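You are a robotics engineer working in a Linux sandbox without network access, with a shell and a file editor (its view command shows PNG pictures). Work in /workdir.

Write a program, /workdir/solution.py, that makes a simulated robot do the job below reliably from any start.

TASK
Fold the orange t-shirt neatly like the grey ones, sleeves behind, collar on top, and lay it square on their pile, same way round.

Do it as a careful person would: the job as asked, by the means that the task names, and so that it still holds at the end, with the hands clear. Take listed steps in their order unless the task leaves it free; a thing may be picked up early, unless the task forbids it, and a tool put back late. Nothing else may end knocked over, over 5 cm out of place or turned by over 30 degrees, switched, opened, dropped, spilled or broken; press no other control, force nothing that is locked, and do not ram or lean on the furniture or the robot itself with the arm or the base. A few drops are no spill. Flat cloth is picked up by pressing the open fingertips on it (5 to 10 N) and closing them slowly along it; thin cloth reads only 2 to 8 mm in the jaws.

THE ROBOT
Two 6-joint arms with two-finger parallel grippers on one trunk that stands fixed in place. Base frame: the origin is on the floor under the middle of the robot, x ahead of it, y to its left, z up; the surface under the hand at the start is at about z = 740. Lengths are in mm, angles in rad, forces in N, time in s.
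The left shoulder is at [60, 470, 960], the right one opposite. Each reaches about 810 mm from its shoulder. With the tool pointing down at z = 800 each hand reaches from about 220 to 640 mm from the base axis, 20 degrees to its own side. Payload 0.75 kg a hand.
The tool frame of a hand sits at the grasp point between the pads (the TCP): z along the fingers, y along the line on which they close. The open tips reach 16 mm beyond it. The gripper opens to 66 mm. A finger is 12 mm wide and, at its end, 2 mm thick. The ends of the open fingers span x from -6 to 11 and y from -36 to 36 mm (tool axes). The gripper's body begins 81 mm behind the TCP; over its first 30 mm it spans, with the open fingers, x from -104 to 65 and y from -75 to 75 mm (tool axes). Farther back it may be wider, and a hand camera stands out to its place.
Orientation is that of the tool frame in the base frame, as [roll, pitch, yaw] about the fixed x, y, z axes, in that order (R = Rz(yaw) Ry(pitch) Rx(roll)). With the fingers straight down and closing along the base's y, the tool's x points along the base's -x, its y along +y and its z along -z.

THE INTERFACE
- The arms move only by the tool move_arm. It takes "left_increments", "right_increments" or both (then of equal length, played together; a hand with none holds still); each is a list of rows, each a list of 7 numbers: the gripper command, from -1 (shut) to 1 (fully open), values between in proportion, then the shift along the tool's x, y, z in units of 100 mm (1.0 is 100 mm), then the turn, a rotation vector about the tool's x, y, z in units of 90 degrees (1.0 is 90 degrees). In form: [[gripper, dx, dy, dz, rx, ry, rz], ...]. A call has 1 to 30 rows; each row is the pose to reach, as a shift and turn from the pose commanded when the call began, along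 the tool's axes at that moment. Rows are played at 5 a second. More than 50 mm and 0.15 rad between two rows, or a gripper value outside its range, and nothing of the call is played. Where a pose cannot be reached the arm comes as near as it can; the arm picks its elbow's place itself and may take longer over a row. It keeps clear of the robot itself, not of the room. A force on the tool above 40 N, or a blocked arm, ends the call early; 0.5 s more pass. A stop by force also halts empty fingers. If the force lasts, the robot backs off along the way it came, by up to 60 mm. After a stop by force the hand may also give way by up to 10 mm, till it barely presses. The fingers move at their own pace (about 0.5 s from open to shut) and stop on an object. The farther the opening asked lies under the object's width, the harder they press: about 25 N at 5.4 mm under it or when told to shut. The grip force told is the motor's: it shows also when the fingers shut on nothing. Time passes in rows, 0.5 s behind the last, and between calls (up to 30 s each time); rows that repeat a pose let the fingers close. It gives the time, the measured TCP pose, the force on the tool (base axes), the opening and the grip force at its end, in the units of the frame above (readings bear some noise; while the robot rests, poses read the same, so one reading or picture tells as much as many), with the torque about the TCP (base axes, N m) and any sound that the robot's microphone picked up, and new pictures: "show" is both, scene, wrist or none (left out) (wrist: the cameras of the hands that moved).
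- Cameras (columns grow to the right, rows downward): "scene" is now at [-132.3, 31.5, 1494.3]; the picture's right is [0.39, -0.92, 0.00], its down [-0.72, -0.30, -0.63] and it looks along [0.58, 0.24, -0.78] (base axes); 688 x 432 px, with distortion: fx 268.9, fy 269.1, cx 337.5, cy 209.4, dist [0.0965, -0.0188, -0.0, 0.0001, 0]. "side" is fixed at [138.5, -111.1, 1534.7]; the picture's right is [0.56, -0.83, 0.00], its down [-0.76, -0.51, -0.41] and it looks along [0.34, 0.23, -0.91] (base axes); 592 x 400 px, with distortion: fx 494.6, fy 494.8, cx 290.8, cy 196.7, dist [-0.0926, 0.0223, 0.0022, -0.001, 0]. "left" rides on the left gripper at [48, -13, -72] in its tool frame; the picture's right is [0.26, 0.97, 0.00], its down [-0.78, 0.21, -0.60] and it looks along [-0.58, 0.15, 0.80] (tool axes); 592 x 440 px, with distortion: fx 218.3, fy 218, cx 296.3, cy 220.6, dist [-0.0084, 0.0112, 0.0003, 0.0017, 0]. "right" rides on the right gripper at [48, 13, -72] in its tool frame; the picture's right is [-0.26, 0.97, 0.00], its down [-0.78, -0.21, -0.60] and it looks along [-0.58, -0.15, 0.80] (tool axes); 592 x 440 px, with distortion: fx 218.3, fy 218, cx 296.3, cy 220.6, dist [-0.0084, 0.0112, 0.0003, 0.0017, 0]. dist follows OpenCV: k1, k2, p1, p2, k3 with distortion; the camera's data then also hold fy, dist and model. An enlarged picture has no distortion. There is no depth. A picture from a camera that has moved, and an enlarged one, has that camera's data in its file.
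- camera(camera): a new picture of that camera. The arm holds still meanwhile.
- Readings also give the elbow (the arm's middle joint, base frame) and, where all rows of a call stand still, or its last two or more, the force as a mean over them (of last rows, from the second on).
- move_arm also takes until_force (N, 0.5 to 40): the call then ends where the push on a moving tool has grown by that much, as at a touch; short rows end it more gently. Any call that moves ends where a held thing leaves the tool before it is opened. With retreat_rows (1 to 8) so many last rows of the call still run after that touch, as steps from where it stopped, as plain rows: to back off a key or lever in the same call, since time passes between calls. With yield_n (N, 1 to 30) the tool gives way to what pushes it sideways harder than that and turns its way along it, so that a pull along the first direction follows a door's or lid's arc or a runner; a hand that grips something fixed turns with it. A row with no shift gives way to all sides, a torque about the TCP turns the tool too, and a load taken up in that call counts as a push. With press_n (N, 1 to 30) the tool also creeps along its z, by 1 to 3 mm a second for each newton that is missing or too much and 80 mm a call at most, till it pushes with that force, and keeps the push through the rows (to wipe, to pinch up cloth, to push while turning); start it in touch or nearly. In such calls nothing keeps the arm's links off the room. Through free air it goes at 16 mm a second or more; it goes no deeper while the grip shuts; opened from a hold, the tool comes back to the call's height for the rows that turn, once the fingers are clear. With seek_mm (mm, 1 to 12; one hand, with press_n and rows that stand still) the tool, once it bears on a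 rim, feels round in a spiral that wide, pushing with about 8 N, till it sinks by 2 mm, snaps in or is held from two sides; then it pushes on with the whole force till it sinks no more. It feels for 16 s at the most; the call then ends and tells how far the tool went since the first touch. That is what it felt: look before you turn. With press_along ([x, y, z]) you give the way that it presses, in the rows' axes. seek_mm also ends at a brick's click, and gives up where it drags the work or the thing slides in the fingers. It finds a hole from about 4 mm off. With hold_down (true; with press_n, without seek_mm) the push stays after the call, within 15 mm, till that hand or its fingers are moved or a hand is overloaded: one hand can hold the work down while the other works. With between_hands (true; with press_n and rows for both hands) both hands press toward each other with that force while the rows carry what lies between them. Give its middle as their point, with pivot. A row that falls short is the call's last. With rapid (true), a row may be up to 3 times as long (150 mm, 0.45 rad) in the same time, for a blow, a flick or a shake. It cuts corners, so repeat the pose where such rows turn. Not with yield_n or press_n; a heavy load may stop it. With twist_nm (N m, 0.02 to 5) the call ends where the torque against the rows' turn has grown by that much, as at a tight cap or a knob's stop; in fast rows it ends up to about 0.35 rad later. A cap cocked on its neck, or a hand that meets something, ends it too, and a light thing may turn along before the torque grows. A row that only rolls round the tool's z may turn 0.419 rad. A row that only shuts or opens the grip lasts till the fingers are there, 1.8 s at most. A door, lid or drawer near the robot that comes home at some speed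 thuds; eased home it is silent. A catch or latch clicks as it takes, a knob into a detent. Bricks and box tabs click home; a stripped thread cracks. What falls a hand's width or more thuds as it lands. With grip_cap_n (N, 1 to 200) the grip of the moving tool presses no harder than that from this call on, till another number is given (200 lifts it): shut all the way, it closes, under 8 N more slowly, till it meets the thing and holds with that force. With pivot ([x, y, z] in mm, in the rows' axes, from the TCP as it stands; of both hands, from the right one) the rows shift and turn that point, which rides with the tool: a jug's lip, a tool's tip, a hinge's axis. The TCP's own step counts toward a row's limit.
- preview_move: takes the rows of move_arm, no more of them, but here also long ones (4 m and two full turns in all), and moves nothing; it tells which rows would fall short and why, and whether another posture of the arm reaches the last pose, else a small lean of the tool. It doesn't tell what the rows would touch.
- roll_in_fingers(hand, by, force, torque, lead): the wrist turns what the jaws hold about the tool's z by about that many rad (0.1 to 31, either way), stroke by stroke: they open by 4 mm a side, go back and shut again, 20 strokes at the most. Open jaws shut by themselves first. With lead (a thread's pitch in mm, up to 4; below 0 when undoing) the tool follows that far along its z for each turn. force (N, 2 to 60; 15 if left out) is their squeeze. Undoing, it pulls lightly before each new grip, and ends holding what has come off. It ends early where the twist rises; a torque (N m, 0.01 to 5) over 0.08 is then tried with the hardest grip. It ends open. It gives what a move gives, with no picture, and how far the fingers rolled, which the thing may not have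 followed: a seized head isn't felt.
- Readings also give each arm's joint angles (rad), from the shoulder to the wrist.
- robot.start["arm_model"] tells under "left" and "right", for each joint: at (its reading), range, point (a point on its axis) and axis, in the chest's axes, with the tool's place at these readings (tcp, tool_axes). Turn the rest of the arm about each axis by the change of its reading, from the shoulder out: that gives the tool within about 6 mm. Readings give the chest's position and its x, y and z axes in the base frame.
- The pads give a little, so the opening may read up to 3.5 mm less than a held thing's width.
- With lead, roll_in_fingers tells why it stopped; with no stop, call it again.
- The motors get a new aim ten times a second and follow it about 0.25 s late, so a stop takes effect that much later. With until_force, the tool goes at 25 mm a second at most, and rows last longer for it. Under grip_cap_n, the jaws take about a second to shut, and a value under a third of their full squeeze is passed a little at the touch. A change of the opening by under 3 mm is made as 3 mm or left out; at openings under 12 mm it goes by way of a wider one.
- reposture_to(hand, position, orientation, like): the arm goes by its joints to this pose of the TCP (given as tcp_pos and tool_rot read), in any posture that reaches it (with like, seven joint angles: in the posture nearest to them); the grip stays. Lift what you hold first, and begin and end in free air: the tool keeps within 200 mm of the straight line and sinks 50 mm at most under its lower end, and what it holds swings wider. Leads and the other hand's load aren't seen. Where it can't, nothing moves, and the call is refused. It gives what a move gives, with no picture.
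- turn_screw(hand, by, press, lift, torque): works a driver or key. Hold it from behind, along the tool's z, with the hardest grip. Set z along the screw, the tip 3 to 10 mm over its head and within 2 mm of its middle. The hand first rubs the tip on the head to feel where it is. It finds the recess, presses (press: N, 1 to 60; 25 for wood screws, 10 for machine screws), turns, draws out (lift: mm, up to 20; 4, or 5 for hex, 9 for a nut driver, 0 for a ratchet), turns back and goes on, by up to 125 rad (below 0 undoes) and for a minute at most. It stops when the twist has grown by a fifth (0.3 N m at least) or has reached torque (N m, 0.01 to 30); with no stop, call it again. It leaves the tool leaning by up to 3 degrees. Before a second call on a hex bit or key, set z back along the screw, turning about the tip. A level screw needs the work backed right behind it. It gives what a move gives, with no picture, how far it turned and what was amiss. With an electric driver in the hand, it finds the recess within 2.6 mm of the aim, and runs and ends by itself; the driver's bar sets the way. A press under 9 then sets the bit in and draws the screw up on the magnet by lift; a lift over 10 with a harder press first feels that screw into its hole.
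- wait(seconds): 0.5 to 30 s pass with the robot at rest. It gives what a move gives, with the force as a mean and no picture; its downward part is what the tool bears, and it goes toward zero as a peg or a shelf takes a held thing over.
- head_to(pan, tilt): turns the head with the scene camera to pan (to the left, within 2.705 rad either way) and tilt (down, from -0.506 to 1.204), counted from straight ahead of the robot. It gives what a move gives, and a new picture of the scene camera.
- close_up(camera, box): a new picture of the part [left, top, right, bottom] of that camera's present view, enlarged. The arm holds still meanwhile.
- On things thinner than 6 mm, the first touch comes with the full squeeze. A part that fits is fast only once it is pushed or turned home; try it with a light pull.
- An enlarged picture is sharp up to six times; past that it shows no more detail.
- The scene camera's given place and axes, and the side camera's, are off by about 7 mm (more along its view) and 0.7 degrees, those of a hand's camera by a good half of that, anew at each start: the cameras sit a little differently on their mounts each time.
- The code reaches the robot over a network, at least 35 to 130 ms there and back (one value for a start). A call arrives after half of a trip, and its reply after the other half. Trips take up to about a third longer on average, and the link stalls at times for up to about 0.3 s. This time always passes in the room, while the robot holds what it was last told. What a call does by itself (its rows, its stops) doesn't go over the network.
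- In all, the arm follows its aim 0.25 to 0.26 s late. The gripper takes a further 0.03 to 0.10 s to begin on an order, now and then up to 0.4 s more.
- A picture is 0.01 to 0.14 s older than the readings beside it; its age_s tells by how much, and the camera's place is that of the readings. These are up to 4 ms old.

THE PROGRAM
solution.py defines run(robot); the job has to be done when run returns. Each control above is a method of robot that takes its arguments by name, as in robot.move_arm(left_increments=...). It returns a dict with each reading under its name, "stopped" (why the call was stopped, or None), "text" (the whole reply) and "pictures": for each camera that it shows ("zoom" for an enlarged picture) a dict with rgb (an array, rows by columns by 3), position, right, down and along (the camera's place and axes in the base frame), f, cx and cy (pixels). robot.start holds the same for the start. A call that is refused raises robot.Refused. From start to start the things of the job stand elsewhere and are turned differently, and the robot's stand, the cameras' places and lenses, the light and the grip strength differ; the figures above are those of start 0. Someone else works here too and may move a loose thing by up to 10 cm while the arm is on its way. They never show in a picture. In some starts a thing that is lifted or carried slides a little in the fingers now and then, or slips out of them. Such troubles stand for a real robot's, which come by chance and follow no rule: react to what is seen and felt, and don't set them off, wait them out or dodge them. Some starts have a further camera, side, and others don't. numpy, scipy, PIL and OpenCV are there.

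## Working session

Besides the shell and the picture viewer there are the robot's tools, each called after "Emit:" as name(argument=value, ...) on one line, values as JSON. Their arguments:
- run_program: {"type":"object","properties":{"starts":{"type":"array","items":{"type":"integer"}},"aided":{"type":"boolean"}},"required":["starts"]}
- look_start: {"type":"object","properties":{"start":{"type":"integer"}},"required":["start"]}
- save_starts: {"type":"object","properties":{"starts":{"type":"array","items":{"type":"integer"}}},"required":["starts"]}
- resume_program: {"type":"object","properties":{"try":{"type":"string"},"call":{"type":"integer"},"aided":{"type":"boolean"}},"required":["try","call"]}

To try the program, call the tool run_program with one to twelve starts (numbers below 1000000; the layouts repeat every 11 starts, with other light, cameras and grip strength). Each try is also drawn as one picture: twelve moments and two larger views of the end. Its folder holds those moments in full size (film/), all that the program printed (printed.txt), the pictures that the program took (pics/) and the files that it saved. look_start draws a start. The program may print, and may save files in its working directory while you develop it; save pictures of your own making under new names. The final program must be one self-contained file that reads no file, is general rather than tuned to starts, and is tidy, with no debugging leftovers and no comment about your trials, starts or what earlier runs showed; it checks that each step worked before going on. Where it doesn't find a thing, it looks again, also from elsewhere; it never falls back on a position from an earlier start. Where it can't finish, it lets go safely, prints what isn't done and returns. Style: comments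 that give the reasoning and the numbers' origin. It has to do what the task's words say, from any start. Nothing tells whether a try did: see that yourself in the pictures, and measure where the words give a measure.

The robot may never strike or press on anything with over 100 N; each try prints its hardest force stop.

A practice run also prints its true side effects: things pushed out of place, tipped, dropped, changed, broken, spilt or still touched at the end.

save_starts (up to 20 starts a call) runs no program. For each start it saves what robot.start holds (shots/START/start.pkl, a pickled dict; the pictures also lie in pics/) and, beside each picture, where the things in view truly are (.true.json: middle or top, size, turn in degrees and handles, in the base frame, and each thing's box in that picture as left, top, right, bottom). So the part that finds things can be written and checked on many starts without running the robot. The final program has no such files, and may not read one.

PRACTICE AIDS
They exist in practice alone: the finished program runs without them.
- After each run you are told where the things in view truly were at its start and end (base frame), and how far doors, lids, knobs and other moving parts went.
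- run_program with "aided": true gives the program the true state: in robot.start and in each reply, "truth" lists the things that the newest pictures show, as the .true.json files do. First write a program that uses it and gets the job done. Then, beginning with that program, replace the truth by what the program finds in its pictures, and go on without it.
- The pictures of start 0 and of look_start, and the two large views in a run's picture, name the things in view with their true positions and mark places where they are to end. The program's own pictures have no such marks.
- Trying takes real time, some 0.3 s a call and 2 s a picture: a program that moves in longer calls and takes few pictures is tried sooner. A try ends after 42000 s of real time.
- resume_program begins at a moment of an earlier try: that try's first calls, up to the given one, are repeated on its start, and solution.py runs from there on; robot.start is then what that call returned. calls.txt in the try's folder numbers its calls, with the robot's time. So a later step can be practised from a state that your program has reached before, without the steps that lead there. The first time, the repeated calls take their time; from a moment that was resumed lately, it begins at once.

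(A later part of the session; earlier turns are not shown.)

```bash
cd /workdir && wc -l master.py solution.py && cat solution.py | sed -n 1,330p
```

```text
  1217 master.py
  1172 solution.py
  2389 total
"""Fold the orange t-shirt like the grey ones and lay it on their pile.

The shirt lies on its front with the collar away from the robot. The plan:

1. Slide it away from the robot until both hands can take its hem.
2. Fold each side in, sleeve and all, which leaves a strip as wide as the grey shirts.
3. Turn the strip round on the table, so that the collar is the near end.
4. Lift the collar end and lay it over onto the hem. Now the front is up, the sleeves are
   behind it and the collar points away from the robot, as on the pile.
5. Slide this packet behind the pile, in line with it.
6. Draw it onto the pile by the middle of its fold; only the left hand reaches there.
7. Smooth out the creases that a single grip leaves.

Each step is checked in a picture of the head camera and repeated if it has not worked.
Lengths are in mm, forces in N, angles in degrees. A heading counts from the base's x toward its y.
"""
import re
from collections import namedtuple

import cv2
import numpy as np
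from scipy.ndimage import gaussian_filter1d
from scipy.spatial import cKDTree
from scipy.spatial.transform import Rotation as Rot

# The robot, from its description.
SIDE = {'left': 1, 'right': -1}
SHOULDER = {'left': np.array([60., 470, 960]), 'right': np.array([60., -470, 960])}
TIP = np.array([2.5, 0, 16.])  # the middle of the fingertips, in the tool's frame
WIDE_OPEN = 66
DOWN = Rot.from_euler('xyz', [np.pi, 0, np.pi])
TABLE = 741.  # the top and one layer of cloth; every touch is then trimmed by force
# From the arm model: the wrist lies 216 behind the fingertips, and the stretched arm holds it
# a little over 590 from the shoulder.
HAND_LENGTH, WRIST_REACH = 216., 590

# The garments, measured in the cameras' views of the table. The pattern is half the open shirt's
# outline as (from the hem, from the middle line): hem corner, armpit, cuff, shoulder, collar.
PILE_LENGTH, PILE_WIDTH, PILE_HEIGHT = 229., 189., 42.
HALF_PATTERN = [(0, 166.5), (259, 166.5), (245, 203), (337, 260), (346, 253), (409, 138),
                (438, 66), (451, 54), (438, 30), (433, 0)]
HEM_CORNER, CUFF_CORNER, SHIRT_LENGTH = (0, 166.5), (342, 257), 451.

# The task's measures of a neat fold.
SIZE_TOLERANCE, OVERHANG_TOLERANCE = 25, 15


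class GiveUp(Exception):
    """The job cannot be finished."""


class Interrupted(Exception):
    """A step went wrong, but may be begun anew after a fresh look."""


# ------------------------------------------------------------------------------------ geometry

def unit(heading):
    return np.array([np.cos(np.radians(heading)), np.sin(np.radians(heading)), 0.])


def heading_of(vector):
    return np.degrees(np.arctan2(vector[1], vector[0]))


def up(z):
    return np.array([0., 0., z])


def flat(vector):
    return np.array([vector[0], vector[1], 0.])


class Frame:
    """Axes on the table: u along the heading, v to its left, z up from the top."""

    def __init__(self, origin, heading):
        self.origin, self.heading = np.array([origin[0], origin[1], TABLE]), heading
        self.u, self.v = unit(heading), unit(heading + 90)

    def __call__(self, u, v, z=0.):
        return self.origin + self.u * u + self.v * v + up(z)

    def local(self, points):
        d = np.asarray(points)[..., :2] - self.origin[:2]
        return np.stack([d @ self.u[:2], d @ self.v[:2]], -1)


def spin(degrees):
    return Rot.from_euler('z', degrees, degrees=True)


def tilted(turn, degrees, toward):
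    """The same hand, with its fingertips leaning toward a heading."""
    return Rot.from_rotvec(unit(toward - 90) * np.radians(degrees)) * turn


def pointing(yaw, tilt=0., toward=0.):
    """A hand that points down and closes across the heading yaw."""
    return tilted(spin(yaw) * DOWN, tilt, toward)


def blend(a, b, share):
    return Rot.from_rotvec((b * a.inv()).as_rotvec() * np.clip(share, 0, 1)) * a


def bearing(hand, point):
    return heading_of(flat(point) - flat(SHOULDER[hand]))


def in_reach(hand, points, turn, toward=None, spare=4):
    """Lean the hand just enough for its wrist to stay within reach at all the points.

    The middle of the table is too far from both shoulders for a hand that points straight down.
    """
    points = np.atleast_2d(points)
    toward = bearing(hand, points[-1]) if toward is None else toward
    for degrees in range(62):
        leaning = tilted(turn, degrees, toward)
        wrists = points - leaning.apply([0, 0, HAND_LENGTH])
        if np.linalg.norm(wrists - SHOULDER[hand], axis=1).max() <= WRIST_REACH - spare:
            break
    return leaning


def lowest(turn, opening):
    """How far the lowest corner of the fingertips (17 wide) lies under their middle."""
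    return max(-turn.apply([x, y, 0])[2] for x in (-8.5, 8.5) for y in (-opening / 2, opening / 2))


# -------------------------------------------------------------------------------------- seeing

AREA = (60, 900, -520, 740)  # x from, x to, y from, y to: all of the table that a hand can reach
HEAD_POSES = ((0.2, 0.95), (0.45, 0.9), (0., 1.05))  # pan, tilt; the first shows shirt and pile
Box = namedtuple('Box', 'frame length width')


def project(pic, points):
    d = np.asarray(points, float) - np.asarray(pic['position'])
    depth = np.maximum(d @ np.asarray(pic['along']), 1e-3)
    x, y = (np.clip(d @ np.asarray(pic[axis]) / depth, -2, 2) for axis in ('right', 'down'))
    if pic.get('dist') is not None:
        k1, k2, p1, p2, k3 = pic['dist']
        r2 = x * x + y * y
        k = 1 + k1 * r2 + k2 * r2 ** 2 + k3 * r2 ** 3
        x, y = (x * k + 2 * p1 * x * y + p2 * (r2 + 2 * x * x),
                y * k + p1 * (r2 + 2 * y * y) + 2 * p2 * x * y)
    return np.stack([pic['f'] * x + pic['cx'], pic.get('fy', pic['f']) * y + pic['cy']], -1)


def top_view(pic, height, area=AREA):
    """The picture as a map of the plane at this height over the table: [x, y], 1 mm a cell."""
    x, y = np.meshgrid(np.arange(*area[:2]), np.arange(*area[2:]), indexing='ij')
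    at = project(pic, np.stack([x, y, np.full(x.shape, TABLE + height)], -1)).astype(np.float32)
    view = cv2.remap(np.asarray(pic['rgb'], np.float32), at[..., 0], at[..., 1], cv2.INTER_LINEAR)
    return cv2.GaussianBlur(view, (0, 0), 1.0)


def square(n):
    return np.ones((n, n), np.uint8)


def redness(view):
    """About 0.5 on the shirt and under 0.2 on the wood, in light and in shade alike."""
    return (view[..., 0] - view[..., 1]) / np.maximum(view[..., 0], 10)


def is_grey(view):
    """What has hardly half the warmth of the table's middle, whatever the camera's colour cast."""
    warmth = (view[..., 0] - view[..., 2]) / np.maximum(view[..., 0], 10)
    middle = warmth[340:740, 300:700]
    warm = middle[middle > 0.2]
    return warmth < (0.55 * np.percentile(warm, 20) if len(warm) else 0.2)


def pattern_points():
    """The open shirt's outline as points 1 mm apart, and their normals."""
    corners = np.array(HALF_PATTERN + [(u, -v) for u, v in HALF_PATTERN[-2::-1]], float)
    points, normals = [], []
    for a, b in zip(corners, np.roll(corners, -1, 0)):
        length = np.linalg.norm(b - a)
        n = int(length)
        points.append(a + (b - a) * (np.arange(n)[:, None] + 0.5) / n)
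        normals.append(np.tile([(b - a)[1] / length, -(b - a)[0] / length], (n, 1)))
    return np.vstack(points), np.vstack(normals)


PATTERN, NORMALS = pattern_points()
PATTERN_TREE = cKDTree(PATTERN)


def fit_pattern(outline, frame, side=0, with_scale=False):
    """Lay the pattern on an outline, or on one side of it, starting from a guessed frame.

    Far points count less and less, so a hidden or crumpled stretch does not pull the fit.
    Gives the frame (at the hem's middle), the scale and the share of points within 6 mm.
    """
    scale = 1.
    for step in range(50):
        at = frame.local(outline) / scale
        at = at[at[:, 1] * side > -60]
        if not len(at):
            return frame, scale, 0.
        gap, nearest = PATTERN_TREE.query(at)
        n = NORMALS[nearest]
        weight = 1 / (1 + (gap / max(3, 40 * 0.85 ** step)) ** 2)
        columns = [n[:, 0], n[:, 1], at[:, 0] * n[:, 1] - at[:, 1] * n[:, 0]]
        if with_scale and step > 15:
            columns.append((at * n).sum(1))
        change = np.linalg.lstsq(np.stack(columns, 1) * weight[:, None],
                                 ((at - PATTERN[nearest]) * n).sum(1) * weight, rcond=None)[0]
        frame = Frame(frame(*change[:2]), frame.heading + np.degrees(change[2]))
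        scale *= 1 + change[3:].sum()
    return frame, scale, (gap < 6).mean()


def spans(points, axis, stations):
    """From where to where an outline reaches along one axis, at stations on the other."""
    cuts = [points[abs(points[:, 1 - axis] - station) < 3, axis] for station in stations]
    return np.array([(cut.min(), cut.max()) for cut in cuts if len(cut)]).reshape(-1, 2)


def fit_box(outline, heading):
    """The rectangle of a folded shirt, within 45 degrees of a heading.

    Straight edges pile up in a few bins only when seen from the right angle; round corners and
    the collar never do. The sides are medians, so that a bump does not move them.
    """
    def sharpness(angle):
        at = Frame((0, 0), angle).local(outline)
        counts = [np.bincount((along - along.min()).astype(int)).astype(float) for along in at.T]
        return sum((gaussian_filter1d(np.pad(count, 12), 3) ** 2).sum() for count in counts)

    frame = Frame(outline.mean(0), max(heading + np.arange(-45, 45, 0.5), key=sharpness))
    at = frame.local(outline)
    near, far = np.percentile(at[:, 0], [3, 97])
    right, left = np.median(spans(at, 1, np.linspace(near, far, 20)[2:-4]), axis=0)
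    middle = frame((near + far) / 2, (left + right) / 2)
    return Box(Frame(middle, frame.heading), far - near, left - right)


def fit_pile(pic):
    """The frame at the middle of the top grey shirt, or None.

    The pile's near and left edges merge with the grey robot and floor, so it is found by its far
    right corner: a grey patch of its size with 30 mm of wood beyond these two edges.
    """
    grey = is_grey(top_view(pic, PILE_HEIGHT / 2 - 1)).astype(np.float32) * 2 - 1
    length, width, rim = int(PILE_LENGTH), int(PILE_WIDTH), 30
    template = np.full((length + rim, width + rim), -3., np.float32)
    template[:length, rim:] = 1
    score = cv2.matchTemplate(grey, template, cv2.TM_CCORR) / np.abs(template).sum()
    i, j = np.unravel_index(np.argmax(score), score.shape)
    far, right = i + length, j + rim
    if score[i, j] < 0.72 or far + 35 > grey.shape[0] or right < 35:
        return None
    # Seen from the head, the far edge is that of the top shirt and the right edge the pile's foot.
    ys, xs = np.arange(right + 25, right + 165), np.arange(far - 170, far - 45)
    far_edge = far - 55 + is_grey(top_view(pic, PILE_HEIGHT - 6))[far - 55:far + 35, ys].sum(0)
    right_edge = right + 40 - is_grey(top_view(pic, 6))[xs, right - 35:right + 40].sum(1)
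    corner = np.array(AREA[::2])
    heading = -np.degrees(np.polyfit(ys, far_edge, 1)[0])
    frame = Frame(corner + [far_edge.mean(), ys.mean()], heading)
    across = frame.local(corner + [xs.mean(), right_edge.mean()])[1]
    # The collar's hollow puts the far edge 13 inside the shirt's length, and the foot stands out
    # to the right, which leaves 79 from there to the middle.
    return Frame(frame(13 - PILE_LENGTH / 2, across + 79), heading)


class Eyes:
    """Finds the shirt with the head camera, and tells how far a hand is off with its own camera."""

    def __init__(self, robot):
        self.robot = robot
        self.along = np.zeros(3)  # the head camera's error along its view, from the shirt's size
        self.aside = np.zeros(3)  # its error across, from what the hand cameras see
        self.sightings = []
        self.orange = 0.36  # the redness that parts shirt from wood, until both are measured
        self.turn_head(*HEAD_POSES[0])

    def turn_head(self, pan, tilt):
        self.whole = self.robot.head_to(pan=pan, tilt=tilt)['pictures']['scene']

    def picture(self):
        """The working area, enlarged: the whole view has only a pixel for every 3 mm of it."""
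        at = project(self.whole, [(x, y, TABLE) for x in (170, 800) for y in (-380, 620)])
        low = np.maximum(at.min(0), 0)
        high = np.minimum(at.max(0), self.whole['rgb'].shape[1::-1])
        reply = self.robot.close_up(camera='scene', box=[int(a) for a in (*low, *high)])
        return reply['pictures']['zoom']

    def corrected(self, pic):
        return dict(pic, position=np.array(pic['position']) + self.along + self.aside)

    def adjust(self):
        """What all sightings of the hands have in common is the head camera's own error."""
        if self.sightings:
            self.aside = np.median(self.sightings, axis=0)

    def search(self, name, find):
        """What find() makes of a new picture. While that is None, look from other head poses."""
        for pose in (None, *HEAD_POSES[1:], HEAD_POSES[0]):
            if pose:
                self.turn_head(*pose)
            found = find(self.picture())
            if found is not None:
                return found
        raise GiveUp(f'{name} is not to be seen')

    def is_orange(self, view):
        orange = (redness(view) > self.orange) & (view[..., 0] > 35)  # black has no hue
        return cv2.morphologyEx(orange.astype(np.uint8), cv2.MORPH_OPEN, square(3))

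    def learn_colours(self):
        """Put the threshold about midway between this light's shirt and the wood around it."""
        red = redness(self.view)
        around = (cv2.dilate(self.mask, square(121)) > self.mask) & ~is_grey(self.view)
        shirt, table = np.median(red[self.mask > 0]), np.median(red[around])
        self.orange = table + 0.56 * (shirt - table)

    def find(self, pic, height):
        """The outline of the largest orange thing, taken to lie at this height, or None."""
        view = top_view(self.corrected(pic), height)
        orange = self.is_orange(view)
        contours = cv2.findContours(orange, cv2.RETR_EXTERNAL, cv2.CHAIN_APPROX_NONE)[0]
        contour = max(contours, key=cv2.contourArea, default=None)
        # Even folded, or half hidden by the hands, the shirt covers a quarter of the pile's area.
        if contour is None or cv2.contourArea(contour) < PILE_LENGTH * PILE_WIDTH / 4:
            return None
        self.pic, self.height, self.view = pic, height, view
```

```bash
cd /workdir && sed -n 330,760p solution.py
```

```text
        self.pic, self.height, self.view = pic, height, view
        self.mask = cv2.drawContours(np.zeros_like(orange), [contour], -1, 1, -1)
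        self.outline = contour[:, 0, ::-1] + np.array(AREA[::2], float)
        return self.outline

    def is_wood(self, view):
        return ~is_grey(view) & (self.is_orange(view) == 0)

    def free_edges(self):
        """The points of the outline that border on wood, not on a hand in front of the shirt."""
        wood = self.is_wood(self.view)
        wood &= self.view[..., 0] > 0.4 * np.median(self.view[wood][:, 0])
        i, j = (self.outline - AREA[::2]).astype(int).T
        return self.outline[cv2.blur(wood.astype(np.float32), (21, 21))[i, j] > 0.35]

    def change(self, pile):
        """The area in mm2 by which shirt and pile have been moved since the last look.

        The dark arms are in the picture now, and dimly mirror both wood and shirt. So only bright
        places count: wood where shirt or pile was, and orange where wood was.
        """
        def well_inside(mask):
            return cv2.erode(mask.astype(np.uint8), square(13)) > 0

        view = top_view(self.corrected(self.picture()), self.height)
        was_wood, was_covered = self.is_wood(self.view), self.mask.copy()
        if pile:
            corners = [pile(u, v)[:2] - AREA[::2]
                       for u, v in ((90, 80), (90, -80), (-90, -80), (-90, 80))]
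            cv2.fillConvexPoly(was_covered, np.int32(corners)[:, ::-1].copy(), 1)
        changed = self.is_wood(view) & well_inside(was_covered)
        changed |= (self.is_orange(view) > 0) & well_inside(was_wood)
        changed &= view[..., 0] > 0.55 * np.median(self.view[was_wood][:, 0])
        return int(cv2.morphologyEx(changed.astype(np.uint8), cv2.MORPH_OPEN, square(5)).sum())

    def astray(self, tip, box):
        """How far left of its reading the head camera sees a fingertip above the folded shirt.

        Against the plain band of cloth between the fold and the print, 50 wide, the dark finger
        slants down to the right. So its rightmost point there is a corner of its tip.
        """
        pic = self.corrected(self.picture())
        view, cloth = top_view(pic, self.height), np.median(self.view[self.mask > 0][:, 0])
        finger = (self.is_orange(view) == 0) & (view[..., 0] < 0.45 * cloth)
        finger = cv2.morphologyEx(finger * cv2.erode(self.mask, square(5)), cv2.MORPH_OPEN,
                                  square(3))
        hidden = np.argwhere(finger) + AREA[::2]
        hidden = hidden[box.frame.local(hidden)[:, 0] < 50 - box.length / 2]
        # Follow the lines of sight from the cloth back up to the height of the tip.
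        camera = pic['position']
        share = (camera[2] - tip[2]) / (camera[2] - TABLE - self.height)
        left = (camera[:2] + (hidden - camera[:2]) * share - tip[:2]) @ box.frame.v[:2]
        left = np.sort(left[left > -25])
        # The fourth point is safe from specks, but lies about 3 inside the blurred tip. Camera and
        # arm together are not more than 15 off.
        return np.clip(left[3] - 3, -15, 15) if len(left) > 20 else 0

    def offset(self, hand, point, height, otherwise):
        """How far the cloth around a point lies from where the head camera put it, for this hand.

        Hand and hand camera share the arm's error, so aiming at point + offset cancels it.
        """
        pic = self.robot.camera(camera=hand)['pictures'][hand]
        radius, reach = 60, 32  # the patch that is compared, and the largest error looked for
        x, y = np.round(point[:2]).astype(int)
        view = top_view(pic, height, (x - radius, x + radius, y - radius, y + radius))
        red, green, blue = view.transpose(2, 0, 1)
        # The hand shades this patch, so go by hue, and leave out the dark, colourless fingers.
        hue = (green - blue) / np.maximum(red - blue, 8)
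        usable = (red > 0.42 * np.percentile(red, 92)) & (red - blue > 0.15 * red)
        usable = cv2.erode(usable.astype(np.uint8), square(3)) > 0
        if usable.sum() < 1500:
            return otherwise
        cloth, wood = np.percentile(hue[usable], [6, 94])
        if wood - cloth < 0.15:  # they differ by about 0.36, so there is no edge in view
            return otherwise
        seen = np.where(hue < cloth + 0.45 * min(wood - cloth, 0.36), 1, -1) * usable
        i, j, n = x - AREA[0], y - AREA[2], radius + reach
        expected = np.pad(self.mask, n)[i:i + 2 * n, j:j + 2 * n].astype(np.float32) * 2 - 1
        score = cv2.matchTemplate(expected, seen.astype(np.float32), cv2.TM_CCORR)
        # Along a straight edge all shifts fit alike; a small cost on distance picks the least.
        steps = np.arange(-reach, reach + 1)
        a, b = np.unravel_index(np.argmax(score - 6 * np.hypot(steps[:, None], steps)), score.shape)
        if score[a, b] < 0.7 * usable.sum():
            return otherwise
        return np.array([-steps[a], -steps[b], 0.])


# -------------------------------------------------------------------------------------- moving

# A waypoint of the fingertips, reached in at least so many rows. What is None stays as it was.
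Way = namedtuple('Way', 'point turn opening rows', defaults=(None, None, None, 1))
# Here the hands hide neither shirt nor pile from the head.
PARKED = {'left': Way(np.array([330., 540, 1000]), DOWN, WIDE_OPEN),
          'right': Way(np.array([330., -440, 1000]), DOWN, WIDE_OPEN)}
# Under the limits of move_arm (50 mm and 0.15 rad a row, 30 rows a call).
ROW_LENGTH, ROW_TURN, ROWS = 45, 0.14, 30
STIFFNESS = 1.4  # N for each mm that the soft arm is told to go beyond what it touches


class Arms:
    """Moves the fingertips along waypoints in the base frame."""

    def __init__(self, robot):
        self.robot, self.last = robot, robot.start
        self.aim = {hand: Way(*self.measured(hand), WIDE_OPEN) for hand in SIDE}

    def measured(self, hand):
        turn = Rot.from_euler('xyz', self.last[hand + '_tool_rot'])
        return np.array(self.last[hand + '_tcp_pos'], float) + turn.apply(TIP), turn

    def at(self, hand):
        return self.aim[hand].point

    def push(self, hand):
        return (self.last.get(hand + '_mean force') or self.last[hand + '_wrist_force'])[2]

    def holds(self, hand, least=0.4):
        return self.last[hand + '_width'] > least  # empty jaws read 0

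    def rows(self, ways, step):
        """Cut the hands' waypoints into rows, so that both pass each waypoint together."""
        rows = {hand: [self.aim[hand]] for hand in ways}
        for stage in zip(*ways.values()):
            legs, count = {}, max(way.rows for way in stage)
            for hand, way in zip(ways, stage):
                a = rows[hand][-1]
                b = Way(*(old if new is None else new for old, new in zip(a, way)))
                b = b._replace(turn=in_reach(hand, b.point, b.turn, spare=0))
                legs[hand] = a, b
                count = max(count, int(np.ceil(np.linalg.norm(b.point - a.point) / step)),
                            int(np.ceil((b.turn * a.turn.inv()).magnitude() / ROW_TURN)))
            for hand, (a, b) in legs.items():
                rows[hand] += [Way(a.point + (b.point - a.point) * share,
                                   blend(a.turn, b.turn, share),
                                   a.opening + (b.opening - a.opening) * share)
                               for share in np.arange(1, count + 1) / count]
        return {hand: poses[1:] for hand, poses in rows.items()}

    def move(self, ways, step=ROW_LENGTH):
        rows = self.rows(ways, step)
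        for _ in range(12):
            done = self.play({hand: poses[:ROWS] for hand, poses in rows.items()})
            rows = self.rows({hand: poses[done:] for hand, poses in rows.items()}, ROW_LENGTH)
            if not any(rows.values()):
                return
        raise Interrupted('an arm cannot follow its path')

    def play(self, rows):
        """One call of move_arm. Gives the number of rows that were played."""
        increments = {}
        for hand, poses in rows.items():
            start = self.aim[hand]
            back, tcp = start.turn.inv(), start.point - start.turn.apply(TIP)
            increments[hand + '_increments'] = [
                [float(np.clip(2 * pose.opening / WIDE_OPEN - 1, -1, 1)),
                 *(back.apply(pose.point - pose.turn.apply(TIP) - tcp) / 100).tolist(),
                 *((back * pose.turn).as_rotvec() / (np.pi / 2)).tolist()] for pose in poses]
        self.last = self.robot.move_arm(**increments)
        # A row that falls short ends the call; the path then goes on from where that arm got to.
        short = {hand: re.search(hand + r' hand out of reach.*?row (\d+)', self.last['text'])
                 for hand in rows}
        if self.last['stopped'] and not any(short.values()):
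            for hand in SIDE:
                opening = rows[hand][0].opening if hand in rows else self.aim[hand].opening
                self.aim[hand] = Way(*self.measured(hand), opening)
            raise Interrupted(self.last['stopped'])
        done = min([len(poses)] + [int(match[1]) for match in short.values() if match])
        for hand, poses in rows.items():
            pose = poses[done - 1]
            self.aim[hand] = Way(*self.measured(hand), pose.opening) if short[hand] else pose
        return done

    def rise(self, hands):
        """Straight up till the cloth is free, then toward the shoulder, where there is reach."""
        self.move({hand: [Way(self.at(hand) + up(35), rows=2),
                          Way(self.at(hand) + up(100) - 40 * unit(bearing(hand, self.at(hand))))]
                   for hand in hands})

    def park(self):
        away = {hand: [way] for hand, way in PARKED.items()
                if np.linalg.norm(self.at(hand) - way.point) > 30}
        if away:
            self.move(away)

    def trim(self, hands, force, rounds=4):
        """Go up or down in small steps till the push is right, within the joints' friction."""
        for _ in range(rounds):
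            deeper = {hand: np.clip((force - self.push(hand)) / STIFFNESS, -4, 5)
                      for hand in hands if abs(force - self.push(hand)) > 2.5}
            if not deeper:
                return
            self.move({hand: [Way(self.at(hand) - up(d)), Way(rows=2)]
                       for hand, d in deeper.items()})

    def press(self, points, force):
        self.move({hand: [Way(point + up(7)), Way(point, rows=2), Way(rows=2)]
                   for hand, point in points.items()})
        self.trim(points, force)

    def release(self, sweeps, opening=22):
        """Open a little, and sweep along the given legs before rising.

        One finger lies under the cloth. Going straight up it would lift the edge again; sweeping
        draws it out and lays the pinched edge flat.
        """
        ways = {}
        for hand, legs in sweeps.items():
            point, back = self.at(hand) + up(1), self.aim[hand].turn.apply([0, 0, -1.])
            ways[hand] = [Way(point, None, opening, 2)]
            for leg in legs:
                point = point + leg
                ways[hand].append(Way(point, rows=2))
            ways[hand] += [Way(), Way(point + up(35) + 20 * back, rows=2),
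                           Way(point + up(90) + 70 * back)]
        self.move(ways)

    def let_go(self):
        """Open the hands that are at work, and lift them clear."""
        busy = [hand for hand in SIDE if self.at(hand)[2] < PARKED[hand].point[2] - 30]
        if busy:
            self.move({hand: [Way(self.at(hand) + up(6), None, max(30, self.aim[hand].opening), 3)]
                       for hand in busy})
            self.rise(busy)


# ------------------------------------------------------------------------------ handling cloth

Spot = namedtuple('Spot', 'point turn opening')
# A pinch of an edge: a point of it, the way out of the cloth, the hand, how much cloth to take.
Grip = namedtuple('Grip', 'edge out turn depth')


class Hands:
    """Presses on cloth, pinches it and carries it."""

    def __init__(self, arms, eyes):
        self.arms, self.eyes = arms, eyes
        self.pile = None  # watched together with the shirt, once it is known

    def hover(self, spots, thick, check=True):
        """Come down to 18 over the cloth, and make sure that it still lies there."""
        tops = {hand: spot.point + up(thick + lowest(spot.turn, spot.opening))
                for hand, spot in spots.items()}
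        self.arms.move({hand: [Way(tops[hand] + up(70), spot.turn, spot.opening),
                               Way(tops[hand] + up(18), rows=3)] for hand, spot in spots.items()})
        # 600 mm2 is a band 3 wide along an edge of the folded shirt: more than a picture's noise.
        if check and self.eyes.change(self.pile) > 600:
            raise Interrupted('something was moved while the hands were on their way')

    def touch(self, offsets, thick, force):
        """From hovering, press on the cloth, each hand shifted by its offset."""
        arms = self.arms
        # The soft joints rest some millimetres off. Friction makes part of that random, so only
        # 0.6 of it is made good.
        above = {hand: arms.at(hand) + 0.6 * (arms.at(hand) - arms.measured(hand)[0]) + offset
                 for hand, offset in offsets.items()}
        # The joints stick in small sideways moves; coming down anew from higher up frees them.
        anew = {hand: [Way(arms.at(hand) + up(30)), Way(point + up(40), rows=2), Way(point, rows=2)]
                for hand, point in above.items() if np.linalg.norm(flat(point - arms.at(hand))) > 6}
        if anew:
            arms.move(anew)
        # 18 to the cloth, 4 more for the push, and layers give by 0.7 of their thickness.
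        arms.press({hand: point - up(22 + 0.7 * thick) for hand, point in above.items()}, force)

    def press_on(self, spots, force, thick=0):
        self.hover(spots, thick)
        self.touch({hand: np.zeros(3) for hand in spots}, thick, force)

    def press_by_sight(self, spots, force, thick, check, only):
        """Press on the spots, guided by the hand cameras. Gives each hand's offset.

        With `only`, the offset counts in that direction alone: a straight edge tells no other.
        """
        arms, eyes = self.arms, self.eyes
        offsets = {hand: np.zeros(3) for hand in spots}

        def sight(hand, height):
            offset = eyes.offset(hand, spots[hand].point, height, offsets[hand])
            offsets[hand] = offset if only is None else only * (only @ offset)

        def miss(hand):
            # In touch, the fingertips mark the cloth's true height, which makes this look exact.
            tips, spot = arms.measured(hand)[0], spots[hand]
            sight(hand, tips[2] - TABLE - lowest(spot.turn, spot.opening) + 3)
            return flat(spot.point + offsets[hand] - tips)

        self.hover(spots, thick, check)
        for hand, spot in spots.items():
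            sight(hand, spot.point[2] - TABLE + 2 + thick / 3)
        self.touch(offsets, thick, force)
        misses = {hand: miss(hand) for hand in spots}
        # The outer finger lands about 14 off the cloth, so a miss of up to 8 does no harm.
        again = {hand: arms.at(hand) + m for hand, m in misses.items() if np.linalg.norm(m) > 8}
        if again:
            clear = up(45 + thick)
            arms.move({hand: [Way(arms.at(hand) + clear, rows=2), Way(), Way(point + clear),
                              Way(point + up(20))] for hand, point in again.items()})
            arms.press(again, force)
            for hand in again:
                miss(hand)
        if only is None:
            eyes.sightings += [eyes.aside + offset for offset in offsets.values()]
        return offsets

    def pinch(self, grips, force=8, thick=0, only=None, ease=0):
        """Pinch edges and lift them a little. Gives for each hand (the point held, its offset).

        One finger presses on the cloth and stays there, so the shirt does not move. The other
        lands beside it and scoops up the edge with all its layers. The force lies in the 5 to 10 N
        that the task names; the hand rises by `ease` as it shuts.
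        """
        arms, held = self.arms, {}
        for attempt in range(3):
            # After a miss, take more cloth, and lean so that the scooping finger stands lower:
            # the arm's few degrees of error may have lifted it over the edge.
            todo = {hand: Grip(edge, out, tilted(turn, 4 * attempt, heading_of(-out)),
                               depth + 6 * attempt)
                    for hand, (edge, out, turn, depth) in grips.items() if hand not in held}
            spots, half_gap = {}, {}
            for hand, grip in todo.items():
                level = np.linalg.norm(flat(grip.turn.apply([0, 1, 0])))
                opening = min(WIDE_OPEN, (grip.depth + 14 + thick / 2) / level)
                half_gap[hand] = opening * level / 2
                depth = min(grip.depth, 2 * half_gap[hand] - 11)
                middle = grip.edge + grip.out * (half_gap[hand] - depth)
                spots[hand] = Spot(middle, grip.turn, opening)
            offsets = self.press_by_sight(spots, force, thick, attempt == 0, only)
            ways, taken = {}, {}
            for hand, grip in todo.items():
                wide = spots[hand].opening
                inner = arms.measured(hand)[0] - grip.out * half_gap[hand] - offsets[hand]
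                taken[hand] = flat(inner) + up(grip.edge[2]), offsets[hand]
                sink = lowest(grip.turn, wide) - lowest(grip.turn, 0) - ease
                shift = -grip.out * (half_gap[hand] + 3) - up(sink)  # 3 for the arm's trailing
                shut = arms.at(hand) + shift
                # Below 12 the jaws take no steps, so they go from 13 to shut in one row.
                ways[hand] = [Way(shut - shift * 13 / wide, None, 13, 4), Way(shut, None, 0),
                              Way(shut + up(3), rows=3), Way(shut + up(34 + thick / 2), rows=3),
                              Way()]
            arms.move(ways)
            # A shirt has a front and a back, which read 2 or more together. One of them alone
            # reads under 1, and would be pulled away from the other.
            held.update({hand: taken[hand] for hand in todo if arms.holds(hand, 1.1)})
            empty = [hand for hand in todo if hand not in held]
            if not empty:
                return held
            arms.move({hand: [Way(arms.at(hand) - up(14))] for hand in empty})
            arms.release({hand: [grips[hand].out * 20] for hand in empty}, opening=30)
        raise Interrupted('the cloth does not come up in the fingers')

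    def carry(self, ways, step, or_back=False):
        """Move what is held. With or_back, a hand that is left alone with it takes it back."""
        arms = self.arms
        back = {hand: [*path[::-1], arms.aim[hand]] for hand, path in ways.items()}
        arms.move(ways, step)
        holding = [arms.holds(hand) for hand in ways]
        if not all(holding):
            if or_back and any(holding):
                arms.move(back, step)
            raise Interrupted('the cloth slipped out of the fingers')


# ------------------------------------------------------------------------------------- the job

class Job:
    def __init__(self, robot):
        self.arms, self.eyes = Arms(robot), Eyes(robot)
        self.hands = Hands(self.arms, self.eyes)
        self.shirt = None  # the frame of the shirt, till it is folded in half
        self.first = None  # the side that is folded first: 1 left, -1 right
        self.strip = self.packet = self.pile = None

    def do(self):
        self.find_shirt()
        self.until('slide the shirt within reach', self.lies_ready, self.slide)
        for side in (self.first, -self.first):
            self.until('fold a side in',
                       lambda: self.side_is_folded(side), lambda: self.fold_side(side))
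        self.until('turn the strip round', self.is_turned, self.turn_strip)
        self.until('fold the collar end over', self.is_halved, self.fold_over)
        self.until('lay the shirt on the pile', self.is_on_pile, self.put_on_pile)
        self.smooth()
        self.inspect()

    def until(self, aim, is_done, act, tries=3):
        for attempt in range(tries + 1):
            if is_done():
                return
            if attempt == tries:
                raise GiveUp(f'could not {aim}')
            try:
                act()
            except Interrupted as reason:
                print(f'While trying to {aim}: {reason}.')
                self.arms.let_go()

    def look(self, height):
        """The shirt's outline with the hands out of the way; height is half its thickness."""
        self.arms.park()
        self.eyes.adjust()
        return self.eyes.search('the orange shirt', lambda pic: self.eyes.find(pic, height))

    # Step 1: within reach

    def find_shirt(self):
        eyes = self.eyes

        def open_shirt(pic):
            if eyes.find(pic, 3) is None:
                return None
            eyes.learn_colours()
            if eyes.find(pic, 3) is None:
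                return None
            # The robot's deck may hide the hem, so the first guess goes by the collar.
            low, high = eyes.outline.min(0), eyes.outline.max(0)
            guess = Frame((high[0] - SHIRT_LENGTH, (low[1] + high[1]) / 2), 0)
            frame, scale, share = fit_pattern(eyes.outline, guess, with_scale=True)
            return (frame, scale) if share > 0.5 else None

        self.arms.park()
        frame, scale = eyes.search('an open orange shirt', open_shirt)
        # A shirt that looks too large is nearer to the camera than the camera's data say.
        to_camera = np.array(eyes.pic['position']) - frame(SHIRT_LENGTH / 2 * scale, 0)
        eyes.along = to_camera * (1 / scale - 1)
        self.shirt = frame

    def lies_ready(self):
        self.shirt = fit_pattern(self.look(3), self.shirt)[0]
        # The far hand has to reach across to the hem, so begin with the side nearer the middle.
        self.first = 1 if self.shirt(170, 0)[1] < 0 else -1
```

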